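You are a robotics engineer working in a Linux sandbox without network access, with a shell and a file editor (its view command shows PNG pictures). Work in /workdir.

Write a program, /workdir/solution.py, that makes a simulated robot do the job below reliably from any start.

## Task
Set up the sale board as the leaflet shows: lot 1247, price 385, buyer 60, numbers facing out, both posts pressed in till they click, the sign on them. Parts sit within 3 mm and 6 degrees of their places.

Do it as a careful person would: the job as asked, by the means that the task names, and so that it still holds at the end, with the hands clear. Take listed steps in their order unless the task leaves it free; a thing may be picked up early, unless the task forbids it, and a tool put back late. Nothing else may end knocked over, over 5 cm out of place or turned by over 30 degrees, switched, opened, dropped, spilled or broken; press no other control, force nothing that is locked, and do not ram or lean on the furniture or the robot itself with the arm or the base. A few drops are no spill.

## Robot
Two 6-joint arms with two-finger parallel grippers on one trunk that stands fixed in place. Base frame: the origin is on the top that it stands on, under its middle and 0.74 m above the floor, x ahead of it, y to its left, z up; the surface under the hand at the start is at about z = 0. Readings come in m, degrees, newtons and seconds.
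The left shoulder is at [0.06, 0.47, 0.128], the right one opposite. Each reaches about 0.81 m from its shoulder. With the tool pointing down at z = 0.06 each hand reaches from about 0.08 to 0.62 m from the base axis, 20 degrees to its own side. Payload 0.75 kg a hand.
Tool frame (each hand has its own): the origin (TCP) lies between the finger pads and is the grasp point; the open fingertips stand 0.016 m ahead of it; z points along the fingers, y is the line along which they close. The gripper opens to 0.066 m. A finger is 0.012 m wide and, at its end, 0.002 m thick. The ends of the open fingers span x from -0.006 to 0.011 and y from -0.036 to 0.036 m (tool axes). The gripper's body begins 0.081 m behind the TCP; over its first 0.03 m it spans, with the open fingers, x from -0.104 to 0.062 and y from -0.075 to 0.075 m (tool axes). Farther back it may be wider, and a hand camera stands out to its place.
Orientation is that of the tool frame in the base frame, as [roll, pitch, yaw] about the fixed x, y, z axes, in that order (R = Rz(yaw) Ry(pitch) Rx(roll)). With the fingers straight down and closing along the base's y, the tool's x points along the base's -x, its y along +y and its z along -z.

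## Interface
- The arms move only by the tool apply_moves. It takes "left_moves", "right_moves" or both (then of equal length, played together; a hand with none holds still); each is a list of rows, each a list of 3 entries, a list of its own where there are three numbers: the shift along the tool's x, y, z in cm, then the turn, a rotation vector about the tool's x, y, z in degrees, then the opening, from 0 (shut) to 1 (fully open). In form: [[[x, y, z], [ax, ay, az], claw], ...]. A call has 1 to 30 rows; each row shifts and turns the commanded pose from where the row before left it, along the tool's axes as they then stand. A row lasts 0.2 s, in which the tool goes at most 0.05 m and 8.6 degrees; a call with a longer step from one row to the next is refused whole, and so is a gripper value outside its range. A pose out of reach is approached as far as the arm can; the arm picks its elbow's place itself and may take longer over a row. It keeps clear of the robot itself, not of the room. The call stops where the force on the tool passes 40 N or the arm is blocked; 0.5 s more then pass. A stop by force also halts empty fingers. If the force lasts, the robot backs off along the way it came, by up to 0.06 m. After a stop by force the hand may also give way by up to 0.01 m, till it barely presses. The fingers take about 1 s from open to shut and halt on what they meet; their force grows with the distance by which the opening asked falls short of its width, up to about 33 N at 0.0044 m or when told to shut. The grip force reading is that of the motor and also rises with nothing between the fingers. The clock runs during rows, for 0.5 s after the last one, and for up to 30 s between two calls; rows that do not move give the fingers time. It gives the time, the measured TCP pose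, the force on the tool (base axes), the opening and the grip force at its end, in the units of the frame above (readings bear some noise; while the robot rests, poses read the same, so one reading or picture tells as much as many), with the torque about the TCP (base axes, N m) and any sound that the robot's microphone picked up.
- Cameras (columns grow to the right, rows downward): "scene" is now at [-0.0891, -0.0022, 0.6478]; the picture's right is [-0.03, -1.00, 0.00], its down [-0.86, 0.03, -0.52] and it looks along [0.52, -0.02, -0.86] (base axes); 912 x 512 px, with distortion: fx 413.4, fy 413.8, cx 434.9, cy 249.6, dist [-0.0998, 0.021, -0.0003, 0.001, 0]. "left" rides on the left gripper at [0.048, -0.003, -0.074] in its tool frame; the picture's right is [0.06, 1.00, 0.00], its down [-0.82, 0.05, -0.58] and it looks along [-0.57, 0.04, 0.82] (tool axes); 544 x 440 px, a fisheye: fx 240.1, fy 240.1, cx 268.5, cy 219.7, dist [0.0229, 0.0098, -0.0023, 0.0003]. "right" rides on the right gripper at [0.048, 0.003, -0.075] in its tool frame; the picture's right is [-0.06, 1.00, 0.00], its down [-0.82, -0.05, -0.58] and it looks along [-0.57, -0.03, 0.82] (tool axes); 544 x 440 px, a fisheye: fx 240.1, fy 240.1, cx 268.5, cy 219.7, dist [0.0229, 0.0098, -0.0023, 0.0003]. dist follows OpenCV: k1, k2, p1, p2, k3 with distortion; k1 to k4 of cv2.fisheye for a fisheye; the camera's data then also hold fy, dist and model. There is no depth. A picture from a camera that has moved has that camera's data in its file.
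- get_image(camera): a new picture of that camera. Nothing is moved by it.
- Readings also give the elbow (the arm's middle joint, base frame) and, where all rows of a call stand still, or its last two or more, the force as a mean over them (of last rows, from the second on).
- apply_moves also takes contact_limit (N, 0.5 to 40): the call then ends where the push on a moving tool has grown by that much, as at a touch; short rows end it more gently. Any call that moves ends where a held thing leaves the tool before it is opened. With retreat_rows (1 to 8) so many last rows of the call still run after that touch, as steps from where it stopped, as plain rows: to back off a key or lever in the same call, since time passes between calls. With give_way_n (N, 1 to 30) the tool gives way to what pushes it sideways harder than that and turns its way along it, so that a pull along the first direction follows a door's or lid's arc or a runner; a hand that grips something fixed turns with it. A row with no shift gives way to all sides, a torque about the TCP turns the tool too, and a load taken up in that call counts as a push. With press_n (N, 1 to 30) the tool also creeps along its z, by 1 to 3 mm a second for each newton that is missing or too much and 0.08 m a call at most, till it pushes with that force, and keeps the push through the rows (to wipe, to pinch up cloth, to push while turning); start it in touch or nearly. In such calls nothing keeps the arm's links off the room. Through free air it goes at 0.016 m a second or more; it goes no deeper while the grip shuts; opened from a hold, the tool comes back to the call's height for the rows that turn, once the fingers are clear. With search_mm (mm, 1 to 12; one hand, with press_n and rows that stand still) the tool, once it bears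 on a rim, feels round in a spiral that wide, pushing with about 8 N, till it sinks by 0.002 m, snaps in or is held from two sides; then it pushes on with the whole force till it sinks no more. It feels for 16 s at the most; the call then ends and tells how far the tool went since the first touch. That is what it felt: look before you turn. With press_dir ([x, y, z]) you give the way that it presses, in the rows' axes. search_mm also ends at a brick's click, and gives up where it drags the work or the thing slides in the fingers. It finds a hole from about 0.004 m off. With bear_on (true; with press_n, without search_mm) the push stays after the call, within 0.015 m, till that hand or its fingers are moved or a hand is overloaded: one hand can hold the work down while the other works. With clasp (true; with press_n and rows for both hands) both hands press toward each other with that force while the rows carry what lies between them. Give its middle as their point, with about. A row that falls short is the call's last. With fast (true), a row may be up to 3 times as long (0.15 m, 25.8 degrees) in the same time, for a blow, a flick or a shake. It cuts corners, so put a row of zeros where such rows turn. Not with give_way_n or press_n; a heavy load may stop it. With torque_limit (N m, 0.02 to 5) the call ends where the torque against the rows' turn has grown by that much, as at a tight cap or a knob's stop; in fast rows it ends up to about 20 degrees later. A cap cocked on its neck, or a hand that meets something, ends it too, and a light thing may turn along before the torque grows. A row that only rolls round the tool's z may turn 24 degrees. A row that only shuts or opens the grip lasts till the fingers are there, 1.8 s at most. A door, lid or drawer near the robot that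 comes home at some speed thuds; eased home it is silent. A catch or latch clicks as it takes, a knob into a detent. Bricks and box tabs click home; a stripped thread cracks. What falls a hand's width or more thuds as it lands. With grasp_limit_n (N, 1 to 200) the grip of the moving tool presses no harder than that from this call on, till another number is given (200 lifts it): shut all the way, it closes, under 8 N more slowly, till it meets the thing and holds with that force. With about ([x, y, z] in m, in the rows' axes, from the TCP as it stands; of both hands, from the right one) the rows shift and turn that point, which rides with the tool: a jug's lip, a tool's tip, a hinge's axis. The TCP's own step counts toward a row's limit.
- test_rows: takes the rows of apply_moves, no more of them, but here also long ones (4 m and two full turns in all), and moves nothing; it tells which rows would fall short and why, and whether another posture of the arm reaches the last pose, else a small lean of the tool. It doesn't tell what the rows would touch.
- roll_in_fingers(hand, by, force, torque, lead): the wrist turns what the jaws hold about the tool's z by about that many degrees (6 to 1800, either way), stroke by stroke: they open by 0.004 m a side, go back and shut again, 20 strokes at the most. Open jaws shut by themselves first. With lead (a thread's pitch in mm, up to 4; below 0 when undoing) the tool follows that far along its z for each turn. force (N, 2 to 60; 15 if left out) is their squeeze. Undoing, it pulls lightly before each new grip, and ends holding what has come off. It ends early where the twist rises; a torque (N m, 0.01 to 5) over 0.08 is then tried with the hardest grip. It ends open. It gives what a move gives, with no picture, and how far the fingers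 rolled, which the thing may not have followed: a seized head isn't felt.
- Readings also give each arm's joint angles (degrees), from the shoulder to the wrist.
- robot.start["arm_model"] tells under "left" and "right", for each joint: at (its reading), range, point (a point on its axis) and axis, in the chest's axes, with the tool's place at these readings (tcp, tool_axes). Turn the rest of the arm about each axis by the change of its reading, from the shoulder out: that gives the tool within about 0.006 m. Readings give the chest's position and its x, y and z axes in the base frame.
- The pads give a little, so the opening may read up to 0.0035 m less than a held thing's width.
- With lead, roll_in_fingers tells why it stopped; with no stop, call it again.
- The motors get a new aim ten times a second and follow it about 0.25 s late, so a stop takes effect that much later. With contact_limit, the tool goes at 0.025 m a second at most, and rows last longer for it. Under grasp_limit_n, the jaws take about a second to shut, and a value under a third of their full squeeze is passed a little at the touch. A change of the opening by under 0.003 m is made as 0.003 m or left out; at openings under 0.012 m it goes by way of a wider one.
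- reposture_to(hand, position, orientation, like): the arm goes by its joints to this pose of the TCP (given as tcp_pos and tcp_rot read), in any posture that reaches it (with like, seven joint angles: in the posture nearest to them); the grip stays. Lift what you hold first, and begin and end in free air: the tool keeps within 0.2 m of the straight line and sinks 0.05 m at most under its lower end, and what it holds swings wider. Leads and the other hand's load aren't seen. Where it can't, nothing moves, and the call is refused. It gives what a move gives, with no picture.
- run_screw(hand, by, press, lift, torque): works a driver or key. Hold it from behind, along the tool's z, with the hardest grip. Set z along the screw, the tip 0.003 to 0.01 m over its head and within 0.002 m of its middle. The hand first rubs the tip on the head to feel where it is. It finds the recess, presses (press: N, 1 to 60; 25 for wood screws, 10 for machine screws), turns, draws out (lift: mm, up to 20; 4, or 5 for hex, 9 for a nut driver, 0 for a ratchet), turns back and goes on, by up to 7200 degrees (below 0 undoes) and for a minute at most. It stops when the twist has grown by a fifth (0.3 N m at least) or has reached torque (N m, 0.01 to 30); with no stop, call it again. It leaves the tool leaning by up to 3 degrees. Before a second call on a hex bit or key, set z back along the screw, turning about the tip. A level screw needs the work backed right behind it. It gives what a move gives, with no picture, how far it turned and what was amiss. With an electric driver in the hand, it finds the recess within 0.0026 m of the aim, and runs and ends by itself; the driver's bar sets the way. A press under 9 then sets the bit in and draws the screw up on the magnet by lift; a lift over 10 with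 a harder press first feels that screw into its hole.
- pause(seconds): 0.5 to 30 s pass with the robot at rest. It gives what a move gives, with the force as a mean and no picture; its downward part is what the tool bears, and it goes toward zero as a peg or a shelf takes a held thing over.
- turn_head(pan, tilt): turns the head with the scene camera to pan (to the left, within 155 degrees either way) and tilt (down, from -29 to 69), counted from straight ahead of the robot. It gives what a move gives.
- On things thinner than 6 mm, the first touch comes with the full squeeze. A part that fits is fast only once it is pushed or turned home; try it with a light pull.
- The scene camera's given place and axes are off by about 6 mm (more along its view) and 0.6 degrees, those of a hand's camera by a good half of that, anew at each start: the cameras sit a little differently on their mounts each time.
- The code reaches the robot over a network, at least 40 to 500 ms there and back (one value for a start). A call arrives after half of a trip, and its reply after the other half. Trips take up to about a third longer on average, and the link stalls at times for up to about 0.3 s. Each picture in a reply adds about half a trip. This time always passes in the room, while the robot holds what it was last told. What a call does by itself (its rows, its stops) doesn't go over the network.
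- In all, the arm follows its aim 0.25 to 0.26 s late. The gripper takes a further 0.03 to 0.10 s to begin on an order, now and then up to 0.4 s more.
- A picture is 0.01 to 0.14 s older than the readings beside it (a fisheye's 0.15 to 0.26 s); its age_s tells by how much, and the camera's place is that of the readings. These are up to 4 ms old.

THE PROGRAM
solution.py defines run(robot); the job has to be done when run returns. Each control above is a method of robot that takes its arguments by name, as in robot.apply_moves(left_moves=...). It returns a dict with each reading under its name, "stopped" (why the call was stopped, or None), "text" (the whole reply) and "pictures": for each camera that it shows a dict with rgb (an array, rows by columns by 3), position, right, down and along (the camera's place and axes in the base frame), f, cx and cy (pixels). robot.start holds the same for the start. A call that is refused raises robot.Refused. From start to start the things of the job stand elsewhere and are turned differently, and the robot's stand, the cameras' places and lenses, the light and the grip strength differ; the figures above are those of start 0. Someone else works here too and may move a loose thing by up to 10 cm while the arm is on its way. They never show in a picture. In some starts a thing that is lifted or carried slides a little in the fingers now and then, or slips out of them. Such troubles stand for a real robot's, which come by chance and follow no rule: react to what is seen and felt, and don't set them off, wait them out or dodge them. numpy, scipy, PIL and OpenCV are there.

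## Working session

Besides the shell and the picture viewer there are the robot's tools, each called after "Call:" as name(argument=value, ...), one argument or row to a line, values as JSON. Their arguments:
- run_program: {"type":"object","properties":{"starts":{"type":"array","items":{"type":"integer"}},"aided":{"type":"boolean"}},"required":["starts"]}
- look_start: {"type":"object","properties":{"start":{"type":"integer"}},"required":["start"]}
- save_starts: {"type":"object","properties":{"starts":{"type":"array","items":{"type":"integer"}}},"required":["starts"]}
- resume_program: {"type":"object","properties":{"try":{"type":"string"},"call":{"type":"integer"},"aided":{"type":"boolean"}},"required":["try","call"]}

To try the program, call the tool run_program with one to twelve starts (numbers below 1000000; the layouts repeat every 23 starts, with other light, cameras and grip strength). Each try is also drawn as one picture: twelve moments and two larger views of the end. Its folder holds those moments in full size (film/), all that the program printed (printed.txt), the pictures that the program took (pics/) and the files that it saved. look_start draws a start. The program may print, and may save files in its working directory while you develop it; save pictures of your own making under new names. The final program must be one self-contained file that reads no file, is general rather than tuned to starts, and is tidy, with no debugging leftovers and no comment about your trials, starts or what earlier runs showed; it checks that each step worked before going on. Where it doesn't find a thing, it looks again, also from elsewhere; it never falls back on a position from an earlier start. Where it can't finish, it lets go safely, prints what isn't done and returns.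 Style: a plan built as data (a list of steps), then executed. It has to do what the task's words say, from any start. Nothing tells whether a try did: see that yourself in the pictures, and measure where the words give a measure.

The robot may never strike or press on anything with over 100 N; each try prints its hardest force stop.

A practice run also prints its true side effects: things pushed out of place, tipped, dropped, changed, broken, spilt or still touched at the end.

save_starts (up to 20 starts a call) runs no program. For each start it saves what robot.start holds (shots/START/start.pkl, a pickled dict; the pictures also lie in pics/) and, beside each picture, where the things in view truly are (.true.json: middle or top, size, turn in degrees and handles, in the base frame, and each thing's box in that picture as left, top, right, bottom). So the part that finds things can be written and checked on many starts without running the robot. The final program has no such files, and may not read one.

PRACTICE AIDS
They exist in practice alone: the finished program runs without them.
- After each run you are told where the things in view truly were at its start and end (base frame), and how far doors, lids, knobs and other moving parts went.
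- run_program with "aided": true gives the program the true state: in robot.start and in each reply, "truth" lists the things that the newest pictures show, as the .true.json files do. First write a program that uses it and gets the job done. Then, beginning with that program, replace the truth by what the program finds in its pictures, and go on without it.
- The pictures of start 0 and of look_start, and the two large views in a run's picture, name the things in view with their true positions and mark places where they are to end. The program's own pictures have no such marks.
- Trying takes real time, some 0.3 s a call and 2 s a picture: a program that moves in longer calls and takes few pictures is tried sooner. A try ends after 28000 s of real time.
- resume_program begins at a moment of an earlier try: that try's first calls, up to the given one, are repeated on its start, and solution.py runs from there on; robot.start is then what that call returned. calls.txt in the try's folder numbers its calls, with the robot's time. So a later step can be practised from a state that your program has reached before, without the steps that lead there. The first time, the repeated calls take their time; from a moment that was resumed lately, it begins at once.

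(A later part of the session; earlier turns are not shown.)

```bash
cd /workdir; cat src/40_belief.py
```

```text
# ---------------------------------------------------------------- what is where

SHAPES = dict(board=BOARD, leaflet=LEAFLET, sign=SIGN, holder=HOLDER, post=POST, **BLOCKS)
STOCK = dict(board=1, leaflet=1, sign=1, holder=1, post=2, **{paint: len(DIGITS[paint]) for paint in DIGITS})
LIGHT = ('sign', 'post', *DIGITS)
# The seats that a thing offers to each kind of thing.
SEATS = dict(holder=dict(post=[shift(x * MM, 0, 4 * MM) for x in (-28, 28)]),
             board=dict(post=[shift(x * MM, y * MM, (z - POST_DEPTH) * MM) for x, y, z in HOLES],
                        sign=[shift(0, HOLES[0][1] * MM, (HOLES[0][2] - POST_DEPTH + POST_SHOULDER) * MM)],
                        **{paint: [shift(x * MM, y * MM, (z - POCKET_DEPTH) * MM) for x, y, z in row]
                           for paint, row in POCKETS.items()}))


def spread(x, y, z, about_x, about_y, about_z):
    return np.array([x * MM, y * MM, z * MM, about_x * DEG, about_y * DEG, about_z * DEG])


def on_table(millimetres, degrees):
    return spread(millimetres, millimetres, .2, .15, .15, degrees)


def seated(shape):
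    return spread(.5, .5, .5, 1.2, min(.018 / shape.high[0], 1.2), .03 / shape.high[0])


def cocked(shape):
    return spread(8, 1, 5, 2, min(.45 / shape.high[0], 20), 2)


SCENE_ERROR, MOUNT_ERROR = spread(5, 5, 9, .6, .6, .6), spread(2.5, 2.5, 5, .4, .4, .4)
JOINT_ERROR = np.array([.8, .8, .8, 2.5, 2.5, 2.5]) * DEG
SAG_ERROR = np.array([.01, .15, .2, 1.2, 1.2, .01]) * DEG
SLACK = np.array([.08, .08, .1, .22, .22, .22]) * DEG


def weight_moments(hand, q):
    """The moments (N m) of the arm's own weight about its joints."""
    _, shoulder, elbow, roll, pitch, _, _ = links(hand, q)
    masses = [(.8, shoulder @ pose(.7 * ELBOW)), (.8, elbow @ shift(z=.15)), (.9, pitch @ shift(z=.09))]
    moments = np.zeros(q.shape)
    for joint, frame, axis, first in ((1, shoulder, 1, 0), (2, elbow, 1, 1), (3, roll, 2, 2), (4, pitch, 1, 2)):
        lever = sum(mass * (at - frame)[..., :3, 3] for mass, at in masses[first:])
        moments[..., joint] = (np.cross(lever, -9.8 * UP) * frame[..., :3, axis]).sum(-1)
    return moments


def tool_reading(reply, hand):
    return pose(reply[hand + '_tcp_pos'], Rotation.from_euler('xyz', reply[hand + '_tcp_rot'], True).as_matrix())


def convincing(kind, fit, more=0):
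    """Whether a fit is good enough; very plain edges make up for an odd colour, unless more is asked."""
    if fit is None or fit.count < 10 + 80 * more:
        return False
    least_edges, least_fill = dict(leaflet=(.45, .5), post=(.5, .45), sign=(.55, .25)).get(kind, (.55, .5))
    painted = fit.fill > (least_fill / 3 if fit.edges > .8 and not more else least_fill)
    return painted and fit.edges > least_edges + more and fit.u @ fit.u < 40


def find_on_mat(view, kind, rests, known):
    """The best fit of a thing to pixels that no known body explains: its pose laid flat, and as fitted."""
    shape, solids, fits = SHAPES[kind], Solids(known), []
    size = norm(shape.high - shape.low)
    for rest in rests:
        for T in likely_poses(view, shape, rest, known):
            root = carry(inv(T) @ pose(apply(T, shape.middle)[0])) * spread(
                2 + 15 * size, 2 + 15 * size, 3, .7, .7, 2 + .5 / size)
            fit = fit_shape(view, shape, T, known, root, tries=1)
            if convincing(kind, fit, .1) and solids.distance(apply(fit.pose, shape.centres)).min() > 3 * MM:
                fits.append((fit.edges + .3 * fit.fill, fit, rest))
    if not fits:
        return None
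    _, fit, rest = max(fits, key=lambda entry: entry[0])
    flat = fit.pose @ inv(rest)
    return shift(*flat[:2, 3]) @ turn(2, np.arctan2(flat[1, 0], flat[0, 0])) @ rest, fit.pose


class Thing:
    """A thing, posed relative to its parent: the table (None), a hand or another thing.
    It is upset once it may lie anyhow, and snug while it is sure to sit in a seat of its parent."""

    def __init__(self, kind, row):
        self.kind, self.shape, self.row = kind, SHAPES[kind], row
        self.name = kind + ' block' * (kind in DIGITS)
        self.parent, self.relative, self.prints, self.stops = None, np.eye(4), {}, []
        self.found = self.upset = self.snug = False

    @property
    def known(self):
        return self.found and (not isinstance(self.parent, Thing) or self.parent.known)

    def odds(self):
        """The log odds of each of a block's digits (columns) in each of its turnovers (rows)."""
        odds = np.zeros((len(TURNOVERS), len(DIGITS[self.kind]))) - [[0], [0], [3], [3]]
        for (turnover, _), (_, read) in self.prints.items():
            odds[turnover] += read
        return odds


class Belief:
    """A Kalman filter. Its state has rows of six: the scene camera's error; for each arm the errors of its
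    camera's mount, of its joints' zeros, of their sag and of their slack; then each thing's error."""

    ARM_ROWS = dict(left=1, right=5)

    def __init__(self, start):
        kinds = [kind for kind, count in STOCK.items() for _ in range(count)]
        self.stock = [Thing(kind, 9 + n) for n, kind in enumerate(kinds)]
        self.board, self.leaflet, _, holder, *posts = self.stock[:6]
        self.balances, self.mat, self.looks = {}, None, dict.fromkeys(HANDS, 0)
        self.angles, self.openings, self.mounts, self.snags = {}, {}, {}, []
        errors = np.concatenate([SCENE_ERROR] + 2 * [MOUNT_ERROR, JOINT_ERROR, SAG_ERROR, SLACK])
        self.x, self.P = np.zeros((9 + len(kinds), 6)), np.diag(np.pad(errors, (0, 6 * len(kinds))) ** 2)
        self.read(start)
        for hand in HANDS:
            self.mounts[hand] = inv(tool_reading(start, hand)) @ View(hand, start['pictures'][hand], self.balances).told
        for post, seat in zip(posts, SEATS['holder']['post']):
            self.set(post, holder, seat, spread(.7, .7, .5, 1, 1, .1))
            post.snug = True

    @property
    def things(self):
        return [thing for thing in self.stock if thing.known]

    @property
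    def held(self):
        return next((thing for thing in self.things if thing.parent in HANDS), None)

    def read(self, reply):
        """Takes in the arms' readings; the slack of an arm that has moved is known less well."""
        for hand in HANDS:
            angles = inverse(hand, tool_reading(reply, hand))
            kept = np.exp(-norm(angles - self.angles.get(hand, angles)) / .6)
            row = self.ARM_ROWS[hand] + 3
            span = slice(6 * row, 6 * row + 6)
            self.x[row] *= kept
            self.P[span] *= kept
            self.P[:, span] *= kept
            self.P[span, span] += (1 - kept ** 2) * np.diag(SLACK ** 2)
            self.angles[hand], self.openings[hand] = angles, reply[hand + '_gripper_width']

    def joint_error(self, hand, q, x=None):
        x, row = self.x if x is None else x, self.ARM_ROWS[hand]
        return x[..., row + 1, :] + x[..., row + 2, :] * weight_moments(hand, q) + x[..., row + 3, :]

    def joints(self, hand, x=None):
        return self.angles[hand] + self.joint_error(hand, self.angles[hand], x)

    def where(self, what, x=None):
        """The true pose of a thing, of a hand's tool or of the table (None)."""
        x = self.x if x is None else x
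        if what is None:
            return np.eye(4)
        if what in HANDS:
            return forward(what, self.joints(what, x))
        return self.where(what.parent, x) @ what.relative @ twist(x[..., what.row, :])

    def eye(self, view, x):
        if view.camera in HANDS:
            return self.where(view.camera, x) @ self.mounts[view.camera] @ twist(x[..., self.ARM_ROWS[view.camera], :])
        return view.told @ twist(x[..., 0, :])

    def all(self, kind):
        return [thing for thing in self.things if thing.kind == kind]

    def bodies(self, without=()):
        """Every thing and the robot, without the given things and arms."""
        bodies = [(thing.shape, self.where(thing)) for thing in self.things if thing not in without]
        for hand in set(HANDS) - set(without):
            bodies += arm_bodies(hand, self.joints(hand), self.openings[hand])
        return bodies + [(BODY, np.eye(4))]

    def linearise(self, function):
        """A pose that depends on the state, its derivative and a square root of its covariance."""
        T = function(self.x)
        H = untwist(inv(T) @ function(self.x + 1e-6 * np.eye(self.x.size).reshape(-1, *self.x.shape))).T / 1e-6
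        return T, H, np.linalg.cholesky(H @ self.P @ H.T + np.diag(spread(.05, .05, .05, .02, .02, .02) ** 2))

    def absorb(self, H, root, u, information):
        gain = np.linalg.solve(root, H @ self.P).T
        self.x += (gain @ u).reshape(-1, 6)
        self.P -= gain @ (np.eye(6) - np.linalg.inv(np.eye(6) + information)) @ gain.T
        for thing in self.stock:
            thing.relative = thing.relative @ twist(self.x[thing.row])
        self.x[9:] = 0

    def loosen(self, thing, amount, frame=None):
        """Adds doubt to a thing's pose, along and about the axes of a frame. If none is given, it lies at the
        thing's middle and has the thing's own axes if that is in a seat, else the base's."""
        T, span = self.where(thing), slice(6 * thing.row, 6 * thing.row + 6)
        if frame is None:
            frame = pose(apply(T, thing.shape.middle)[0], T[:3, :3] if isinstance(thing.parent, Thing) else np.eye(3))
        root = carry(inv(T) @ frame) * amount
        self.P[span, span] += root @ root.T

    def set(self, thing, parent, relative, amount):
        """Gives a thing a pose that owes nothing to what was known of it."""
        span = slice(6 * thing.row, 6 * thing.row + 6)
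        thing.parent, thing.relative, thing.found = parent, relative, True
        self.P[span] = self.P[:, span] = 0
        self.loosen(thing, amount)

    def hand_over(self, thing, parent):
        """Gives a thing another parent and keeps what is known of its pose."""
        thing.relative, H, _ = self.linearise(lambda x: inv(self.where(parent, x)) @ self.where(thing, x))
        thing.parent, thing.snug, F = parent, False, np.eye(self.x.size)
        F[6 * thing.row:6 * thing.row + 6] = H
        self.P = F @ self.P @ F.T

    def insist(self, function, amount):
        """Takes in that a pose which depends on the state is the identity, within an amount."""
        T, H, root = self.linearise(function)
        A = root / amount[:, None]
        self.absorb(H, root, np.linalg.solve(np.eye(6) + A.T @ A, A.T @ (untwist(inv(T)) / amount)), A.T @ A)

    def fit(self, view, shape, where, others, guess=None):
        """Fits a shape whose pose depends on the state; gives the fit and what it takes to absorb it."""
        view.eye = self.eye(view, self.x)
        T, H, root = self.linearise(lambda x: inv(self.eye(view, x)) @ where(x))
        return fit_shape(view, shape, view.eye @ T, others, root, guess), H, root

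    def sight(self, view, thing, guess=None):
        """Like fit, for a thing. The fit is None if the thing is hidden, or a post seen end on, which mirrors."""
        fit, H, root = self.fit(view, thing.shape, lambda x: self.where(thing, x), self.bodies([thing]), guess)
        thing.fit = fit  #dev
        sight_line = unit(apply(inv(self.where(thing)), view.eye[:3, 3])[0] - thing.shape.middle)
        end_on = thing.kind == 'post' and abs(sight_line[2]) > np.cos(13 * DEG)
        return fit if fit and fit.count >= 14 and not end_on else None, H, root

    def track(self, view, thing, guess=None, more=0):
        """Whether a thing shows at its place; if so, the state is corrected by it."""
        fit, H, root = self.sight(view, thing, guess)
        if convincing(thing.kind, fit, more):
            self.absorb(H, root, fit.u, fit.information)
        return convincing(thing.kind, fit, more)

    def upsets(self, thing):
        """The ever larger ways in which a thing may have left its pose, each as the arguments of loosen."""
        if thing.parent in HANDS:
            return [(spread(.7, .7, 8, .3, .3, .3),), (spread(6, .5, 9, 1, 15, 1), self.where(thing.parent) @ pose(PAD))]
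        if thing.parent:
            return [(spread(2, 2, 4, 3, 3, 3),), (cocked(thing.shape),), (spread(4, 4, 8, 9, 9, 5),)]
        return [(spread(7, 7, 1.2, .15, .15, .6 / norm(thing.shape.high)),)]

    def follow(self, view, thing):
        """Like track, but the thing may have slid or been nudged. One that has plainly left its place is lost."""
        fit, H, root = self.sight(view, thing)
        if fit is None:
            return False
        usual = chosen = self.P
        held = thing.parent in HANDS
        for size, upset in enumerate(self.upsets(thing)):
            if thing.snug or convincing(thing.kind, fit) and (fit.edges > .8 or fit.count < 40):
                break
            self.P = usual.copy()
            self.loosen(thing, *upset)
            wider = self.sight(view, thing)
            note('miss', view.camera, thing.kind, thing.row, upset[0][4] / DEG, [f and (f.count, round(f.edges, 2), round(f.fill, 2), round(f.u @ f.u)) for f in (fit, wider[0])]) if not convincing(thing.kind, fit) or merit(wider[0]) > merit(fit) + .1 else 0  #dev
            margin = .24 if held and chosen is usual else .1 * (size + convincing(thing.kind, fit))
            if convincing(thing.kind, wider[0], .1 * held) and merit(wider[0]) > merit(fit) + margin:
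                (fit, H, root), chosen = wider, self.P
        self.P = chosen
        thing.fit = fit  #dev
        if convincing(thing.kind, fit):
            self.absorb(H, root, fit.u, fit.information)
            return True
        gone = fit.fill < .25 and fit.count > 20 or fit.count > 50 and thing.parent is None
        if gone and fit.edges < .45 and not held and thing is not self.leaflet:
            self.lose(thing)
        return held and fit.edges > (.4 if fit.fill > .9 else .7)

    def lose(self, thing):
        note('lost', thing.kind, thing.row)  #dev
        thing.parent, thing.prints, thing.stops, thing.upset = None, {}, [], thing.kind in LIGHT
        thing.found = thing.snug = False

    def discover(self, view, thing):
        """Seeks a missing thing on the mat; one that was upset also lying down, and in the vacant seats."""
        view.eye = self.eye(view, self.x)
        rests = resting_poses(thing.shape)[::2] if thing.upset else [np.eye(4)]
        if found := find_on_mat(view, thing.kind, rests, self.bodies()):
            self.set(thing, None, found[0], on_table(25, 15))
            self.track(view, thing, found[1])
            note('found', view.camera, thing.kind, thing.row, found[0][:3, 3], found[0][2, :3], round(thing.fit.edges, 2), round(thing.fit.fill, 2)) if thing.fit else 0  #dev
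            return True
        for parent in self.things if thing.upset else ():
            for seat in SEATS.get(parent.kind, {}).get(thing.kind, ()):
                if not any(other.parent is parent and norm((other.relative - seat)[:3, 3]) < .01 for other in self.things):
                    for amount in (spread(1.5, 1.5, 4, 3, 6, 2), cocked(thing.shape)):
                        self.set(thing, parent, seat, amount)
                        if self.track(view, thing, more=.3):
                            return True
                    thing.parent, thing.found = None, False
        return False

    def observe(self, view):
        """Follows the known things, seeks the missing ones and reads the blocks; gives the things seen."""
        if view.camera in HANDS:
            self.angles[view.camera] = inverse(view.camera, view.told @ inv(self.mounts[view.camera]))
            self.looks[view.camera] += 1
            if self.looks[view.camera] <= 2:
                self.learn_fingers(view)
        followed = [thing for thing in self.stock if thing is not self.leaflet or view.camera == 'scene']
        seen, absent = [thing for thing in followed if thing.known and self.follow(view, thing)], set()
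        for thing in self.stock:
            if thing.found or thing.kind in absent:
                continue
            if self.discover(view, thing):
                seen.append(thing)
            else:
                absent.add(thing.kind)
        for thing in seen:
            if thing.kind in DIGITS and not thing.snug:
                self.read_block(view, thing)
        return seen

    def read_block(self, view, block):
        """Reads a block's faces where this picture shows them more finely than those before."""
        view.eye, T, others = self.eye(view, self.x), self.where(block), Solids(self.bodies([block]))
        for key in np.ndindex(len(TURNOVERS), len(PRINTS)):
            detail, read = read_print(view, block.kind, T @ TURNOVERS[key[0]], *PRINTS[key[1]], others)
            if detail > .95 * block.prints.get(key, (0, 0))[0]:
                block.prints[key] = detail, read

    def identify(self, paint, digit):
        """The block that bears a digit, its turnover, the log odds of this and the block next most likely."""
        blocks, column = self.all(paint), DIGITS[paint].index(digit)
        odds, cases = [block.odds() for block in blocks], {}
        for columns in itertools.permutations(range(len(DIGITS[paint])), len(blocks)):
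            total = sum(table[:, k].max() for table, k in zip(odds, columns))
            found = {(None, 0): total}
            if column in columns:
                n = columns.index(column)
                found = {(blocks[n], k): total + v - odds[n][:, column].max() for k, v in enumerate(odds[n][:, column])}
            cases.update({case: max(value, cases.get(case, -np.inf)) for case, value in found.items()})
        ranked = sorted(cases, key=cases.get, reverse=True) + [(None, 0)]
        return *ranked[0], cases[ranked[0]] - cases[ranked[1]], ranked[1][0]

    def learn_fingers(self, view):
        """Corrects the camera's mount by the outlines of its hand's fingertips."""
        hand = view.camera
        for side in (-1, 1):
            slide = shift(y=side * self.openings[hand] / 2)
            rest = Shape([(corners, 'robot') for corners in FINGERS[side].corners[1:]])
            others = self.bodies([hand]) + [(rest, self.where(hand) @ slide)]
            fit, H, root = self.fit(view, FINGERTIPS[side], lambda x: self.where(hand, x) @ slide, others)
            if fit and fit.edges > .6:
                self.absorb(H, root, fit.u, fit.information / 2)

    def learn_mat(self, view):
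        """The mat's rectangle, from the green pixels that hang together with its middle."""
        green = cv2.morphologyEx(view.hues[MAT].astype(np.uint8), cv2.MORPH_OPEN, np.ones((5, 5), np.uint8))
        _, labels, stats, _ = cv2.connectedComponentsWithStats(green)
        large = stats[:, cv2.CC_STAT_AREA] > .1 * stats[1:, cv2.CC_STAT_AREA].max()
        spots = view.on_level(view.rays(np.argwhere(large[labels] & (labels > 0))[::5, ::-1]), 0)
        (x0, y0, _), (x1, y1, _) = np.percentile(spots, (.1, 99.9), 0) / MM
        self.mat = view.mat = box(x0, x1, y0, y1, 0, 0)[::2]
```

```bash
cd /workdir; cat src/70_arms.py; cat dev/p_drop2.py; cat dev/hook.py
```

```text
# ---------------------------------------------------------------- moving

STIFFNESS = np.array([60, 255, 225, 90, 150, 10])
FAST, BRISK, SLOW = .045, .015, .006


class Arms:
    """Moves the hands through true poses, making up for the joints' errors and for their friction."""

    def __init__(self, robot, belief):
        self.robot, self.belief, self.reply = robot, belief, robot.start
        self.orders = {hand: None for hand in HANDS}
        self.claws = {hand: 1. for hand in HANDS}
        self.trims = {hand: np.zeros((2, 6)) for hand in HANDS}
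        self.rising = {hand: np.zeros(6, bool) for hand in HANDS}
        self.unsure, self.startled, self.sounds, self.grasp = set(HANDS), set(), '', 0.

    def take_in(self, reply):
        self.reply, self.sounds = reply, self.sounds + str(reply.get('heard', ''))
        self.belief.read(reply)
        held = self.belief.held
        if held and (self.belief.openings[held.parent] < self.grasp - 3.5 * MM or 'left the tool' in str(reply['stopped'])):
            self.startled.add(held.parent)
            self.belief.lose(held)
            raise Trouble(f'the {held.name} has slipped from the fingers')

    def lag(self, hand, q, rising):
        """By how much each joint comes to rest beyond its order, after it has risen or fallen."""
        weight = weight_moments(hand, q)[1]
        usual = np.where(rising, [-.12, .04 * weight, 0, -.22, -.22, -.22], [.12, .24 * weight, .7, .22, .22, .22])
        return usual * DEG + self.trims[hand][rising.astype(int), np.arange(6)]

    def settle(self, hand):
        """In free air: makes the order known again after a call that changed it."""
        if hand in self.unsure:
            q = self.belief.angles[hand]
            T = forward(hand, q - self.lag(hand, q, np.ones(6, bool)) / 2 - self.lag(hand, q, np.zeros(6, bool)) / 2)
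            self.orders[hand] = T
            with contextlib.suppress(self.robot.Refused):
                reply = self.robot.reposture_to(
                    hand=hand, position=T[:3, 3].tolist(), like=self.reply[hand + '_joint angles'],
                    orientation=Rotation.from_matrix(T[:3, :3]).as_euler('xyz', True).tolist())
                self.unsure.discard(hand)
                self.take_in(reply)

    def rows(self, hand, orders):
        rows, T = [], self.orders[hand]
        for target in orders:
            step = untwist(inv(T) @ target)
            step = np.r_[np.round(step[:3] * 100, 2), np.round(step[3:] / DEG, 1)] + 0.
            T = T @ twist(step * np.repeat([.01, DEG], 3))
            rows.append(([step[:3].tolist(), step[3:].tolist(), self.claws[hand]], T))
        return rows

    def send(self, hand, orders, **options):
        """Plays the orders; gives the last reply. A stop or a pose out of reach ends them early."""
        rows = self.rows(hand, orders)
        for first in range(0, len(rows), 30):
            moves, reached = zip(*rows[first:first + 30])
            reply = self.robot.apply_moves(**{hand + '_moves': list(moves)}, **options)
            cut_short = reply['stopped'] or any('out of reach' in key for key in reply)
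            self.orders[hand] = tool_reading(reply, hand) if cut_short else reached[-1]
            if cut_short:
                self.unsure.add(hand)
            self.take_in(reply)
            if cut_short:
                break
        return self.reply

    def orders_for(self, hand, way, stride, push=np.zeros(3)):
        """The orders that lead through true joint angles. Where a joint turns back, its play is taken up first;
        where it goes on by a little, it keeps the lag that it has."""
        here, order, rising = self.belief.angles[hand], inverse(hand, self.orders[hand]), self.rising[hand].copy()
        play = np.sort([self.lag(hand, here, np.full(6, up)) for up in (False, True)], 0) + [[-.5 * DEG], [.5 * DEG]]
        orders, lag = [], np.clip(here - order, *play)
        surplus = lag - self.lag(hand, here, rising)
        for q in way:
            there = q - self.belief.joint_error(hand, q - self.belief.joint_error(hand, q))
            moving = abs(there - here) > .04 * DEG
            surplus *= np.where(moving & ((there > here) != rising), 0, np.exp(-abs(there - here) / (2 * DEG)))
            rising = np.where(moving, there > here, rising)
            taken_up = np.where(moving, self.lag(hand, here, rising) + surplus, lag)
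            stops = [here - lag - .8 * (taken_up - lag)] if abs(taken_up - lag).max() > .5 * DEG else []
            lag = np.where(moving, self.lag(hand, there, rising) + surplus, lag)
            strain = jacobian(hand, q)[:3].T @ push / STIFFNESS
            for stop, longest in zip(stops + [there - lag + strain], [FAST] * len(stops) + [stride]):
                probe = forward(hand, np.linspace(order, stop, 9))
                steps = untwist(inv(probe[:-1]) @ probe[1:]) * 8
                count = np.ceil(max(norm(steps[:, :3]).max() / longest, norm(steps[:, 3:]).max() / (8 * DEG), 1))
                orders += list(forward(hand, np.linspace(order, stop, int(count) + 1)[1:]))
                order = stop
            here = there
        return orders, rising

    def follow(self, hand, way, stride, free=True, push=np.zeros(3), **options):
        """Goes through true joint angles and rests. In free air it learns how the joints lag."""
        orders, rising = self.orders_for(hand, way, stride, push)
        before = self.belief.angles[hand]
        reply = self.send(hand, orders + orders[-1:], **options)
        q, self.rising[hand] = self.belief.angles[hand], rising
        gap = norm((forward(hand, way[-1]) - self.belief.where(hand))[:3, 3])
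        note('gap', round(gap / MM, 1), stride) if free and gap > .008 else 0  #dev
        if free and (reply['stopped'] or gap > .015 + stride / 3):
            self.startled.add(hand)
            raise Trouble(f'the {hand} hand was held up on its way')
        if free and hand not in self.unsure and stride < FAST:
            miss = q - inverse(hand, self.orders[hand]) - self.lag(hand, q, rising)
            moved = np.where(rising, q - before, before - q) > .3 * DEG
            self.trims[hand][rising.astype(int), np.arange(6)] += .25 * moved * np.clip(miss, -DEG, DEG)
        return reply

    def line(self, hand, T, stride=SLOW, **options):
        """Takes the tool straight to a true pose."""
        start = self.belief.where(hand)
        step = untwist(inv(start) @ T)
        shares = np.linspace(0, 1, 2 + int(norm(step[:3]) / max(stride, .012)))[1:]
        return self.follow(hand, inverse(hand, start @ twist(np.outer(shares, step))), stride, **options)

    def miss(self, hand, T):
        """How far the fingertips, or what they hold, are from where a tool pose has them; height counts less."""
        held = self.belief.held
        points = apply(held.relative, np.vstack(held.shape.corners)) if held and held.parent == hand else FINGER_PIECES[0]
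        return norm(apply(T - self.belief.where(hand), points) * (1, 1, .3)).max()

    def reach(self, hand, T, tolerance):
        """Like line, with a few nudges after it if the tool rests too far off."""
        for _ in range(4):
            self.line(hand, T, BRISK)
            if self.miss(hand, T) < tolerance:
                break

    def open_to(self, hand, opening):
        self.claws[hand] = round(min(opening / FULL_OPENING, 1.), 3)
        return self.send(hand, [self.orders[hand]])

    def travel(self, hand, q, opening=None, short=0.):
        """Takes a free way to true joint angles, or till that far short of them.
        An empty hand opens or shuts to `opening` on the way."""
        self.settle(hand)
        widest = max(self.belief.openings[hand], opening or 0)
        way = Room(self.belief, hand).route(self.belief.joints(hand), q, widest)
        if way is None:
            raise Trouble(f'there is no free way for the {hand} hand')
        if opening is not None:
            self.claws[hand] = round(min(opening / FULL_OPENING, 1.), 3)
        tools = forward(hand, np.array(way))
        gaps = norm(tools[:, :3, 3] - tools[-1, :3, 3])
        if (gaps >= short).any():
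            self.follow(hand, way[:1 + np.flatnonzero(gaps >= short)[-1]], FAST)

    def park(self, hand):
        if norm((self.belief.joints(hand) - PARKED[hand]) * EFFORT) > .02:
            self.travel(hand, PARKED[hand])

    def draw_in(self, hand):
        """Parks a hand before anything is known of the table: first up and in, then round."""
        self.settle(hand)
        q = self.belief.joints(hand)
        upright = np.array([0, -5, 80, 0, 105, 0]) * DEG
        self.follow(hand, [np.r_[q[0], upright[1:]], upright, PARKED[hand]], FAST)
PLAN[:] = PLAN[-3:]
_take, _drops = Job.take, []
_WHAT = ('sign',)


def _dropping(self, thing, hand, grip):
    _take(self, thing, hand, grip)
    if len(_drops) < len(_WHAT) and thing.kind == _WHAT[len(_drops)] and thing not in _drops:
        b, arms = self.belief, self.arms
        axis, angle = 0, 62
        _drops.append(thing)
        T = b.where(thing) @ pose(thing.shape.middle)
        options = [shift(z=.035) @ T @ turn(axis, s * angle * DEG) @ inv(T) @ b.where(hand) for s in (-1, 1)]
        room = Room(b, hand)
        best = max(options, key=lambda H: min(leeway(hand, inverse(hand, H)) * .1, room.clearance(inverse(hand, H), .05)[0]))
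        arms.line(hand, best, BRISK, free=False)
        note('DROP', thing.kind)
        arms.open_to(hand, grip.width + .04)
        arms.line(hand, shift(z=.04) @ b.where(hand), BRISK, free=False)
        arms.open_to(hand, 0)
Job.take = _dropping


# ================= development hook (not in the final program) =================
import pickle as _pickle, time as _time, traceback as _traceback
_LOG = []
_STATE = {}


class _Logged:
    def __init__(self, robot):
        self._robot, self.start, self.Refused = robot, self._strip(robot.start), robot.Refused
        self._note('start', {}, robot.start)

    def _strip(self, reply):
        return {k: v for k, v in reply.items() if k != 'truth'}

    def _note(self, name, kw, reply):
        r = dict(reply) if isinstance(reply, dict) else reply
        if isinstance(r, dict) and r.get('pictures'):
            r['pictures'] = {c: {k: (None if k == 'rgb' else v) for k, v in p.items()} for c, p in r['pictures'].items()}
        _LOG.append((name, kw, r))
        _STATE['n'] = len(_LOG) - 1
        if isinstance(r, dict):
            _STATE['t'] = r.get('t', _STATE.get('t'))
            if 'truth' in r: _STATE['truth'] = r['truth']

    def __getattr__(self, name):
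        def call(**kw):
            try:
                reply = getattr(self._robot, name)(**kw)
            except self.Refused as e:
                self._note(name, kw, 'REFUSED ' + str(e)); note('REFUSED', name, e)
                raise
            self._note(name, kw, reply)
            odd = {k: v for k, v in reply.items() if (k in ('stopped', 'heard') or 'reach' in k) and v}
            if odd: note(name, odd)
            if len(_LOG) % 100 == 0: _pickle.dump(_LOG, open('log.pkl', 'wb'))
            return self._strip(reply)
        return call


def note(*a):
    with open('notes.txt', 'a') as f: print('[%s t=%s]' % (_STATE.get('n'), _STATE.get('t')), *a, file=f)


_WORDS = dict(zero='0', one='1', two='2', three='3', four='4', five='5', six='6', seven='7', eight='8', nine='9')


def audit(job, camera, seen):
    _STATE['job'] = job
    b = job.belief
    _STATE.setdefault('snaps', []).append((_STATE['n'], camera, b.x.copy(), {h: b.where(h) for h in HANDS}, [(t.kind, t.row, b.where(t), t in seen, t.parent if t.parent in HANDS else t.parent and t.parent.kind) for t in b.things]))


def dump_belief(b):
    import copy
    d = copy.deepcopy({k: v for k, v in b.__dict__.items() if k not in ('stock', 'board', 'leaflet')})
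    d['stock'] = [{k: (v.row if isinstance(v, Thing) else copy.deepcopy(v)) for k, v in t.__dict__.items() if k not in ('shape', 'fit')} for t in b.stock]
    return d


def before_look(job, camera):
    _STATE['job'] = job
    _STATE.setdefault('beliefs', {})[_STATE['n']] = dump_belief(job.belief)


_run = run


def run(robot):
    np.set_printoptions(precision=2, suppress=True, linewidth=200)
    t0 = _time.process_time()
    try:
        _run(_Logged(robot))
    except Exception:
        print(_traceback.format_exc())
    finally:
        print('calls', len(_LOG), 'pictures', sum(1 for e in _LOG if e[0] == 'get_image'), 't', _STATE.get('t'), 'cpu %.0f' % (_time.process_time() - t0))
        _pickle.dump(_LOG, open('log.pkl', 'wb')); _pickle.dump(_STATE.get('snaps'), open('snaps.pkl', 'wb'))
        import gzip
        _pickle.dump(_STATE.get('beliefs'), gzip.open('beliefs.pkl.gz', 'wb', 1))
```

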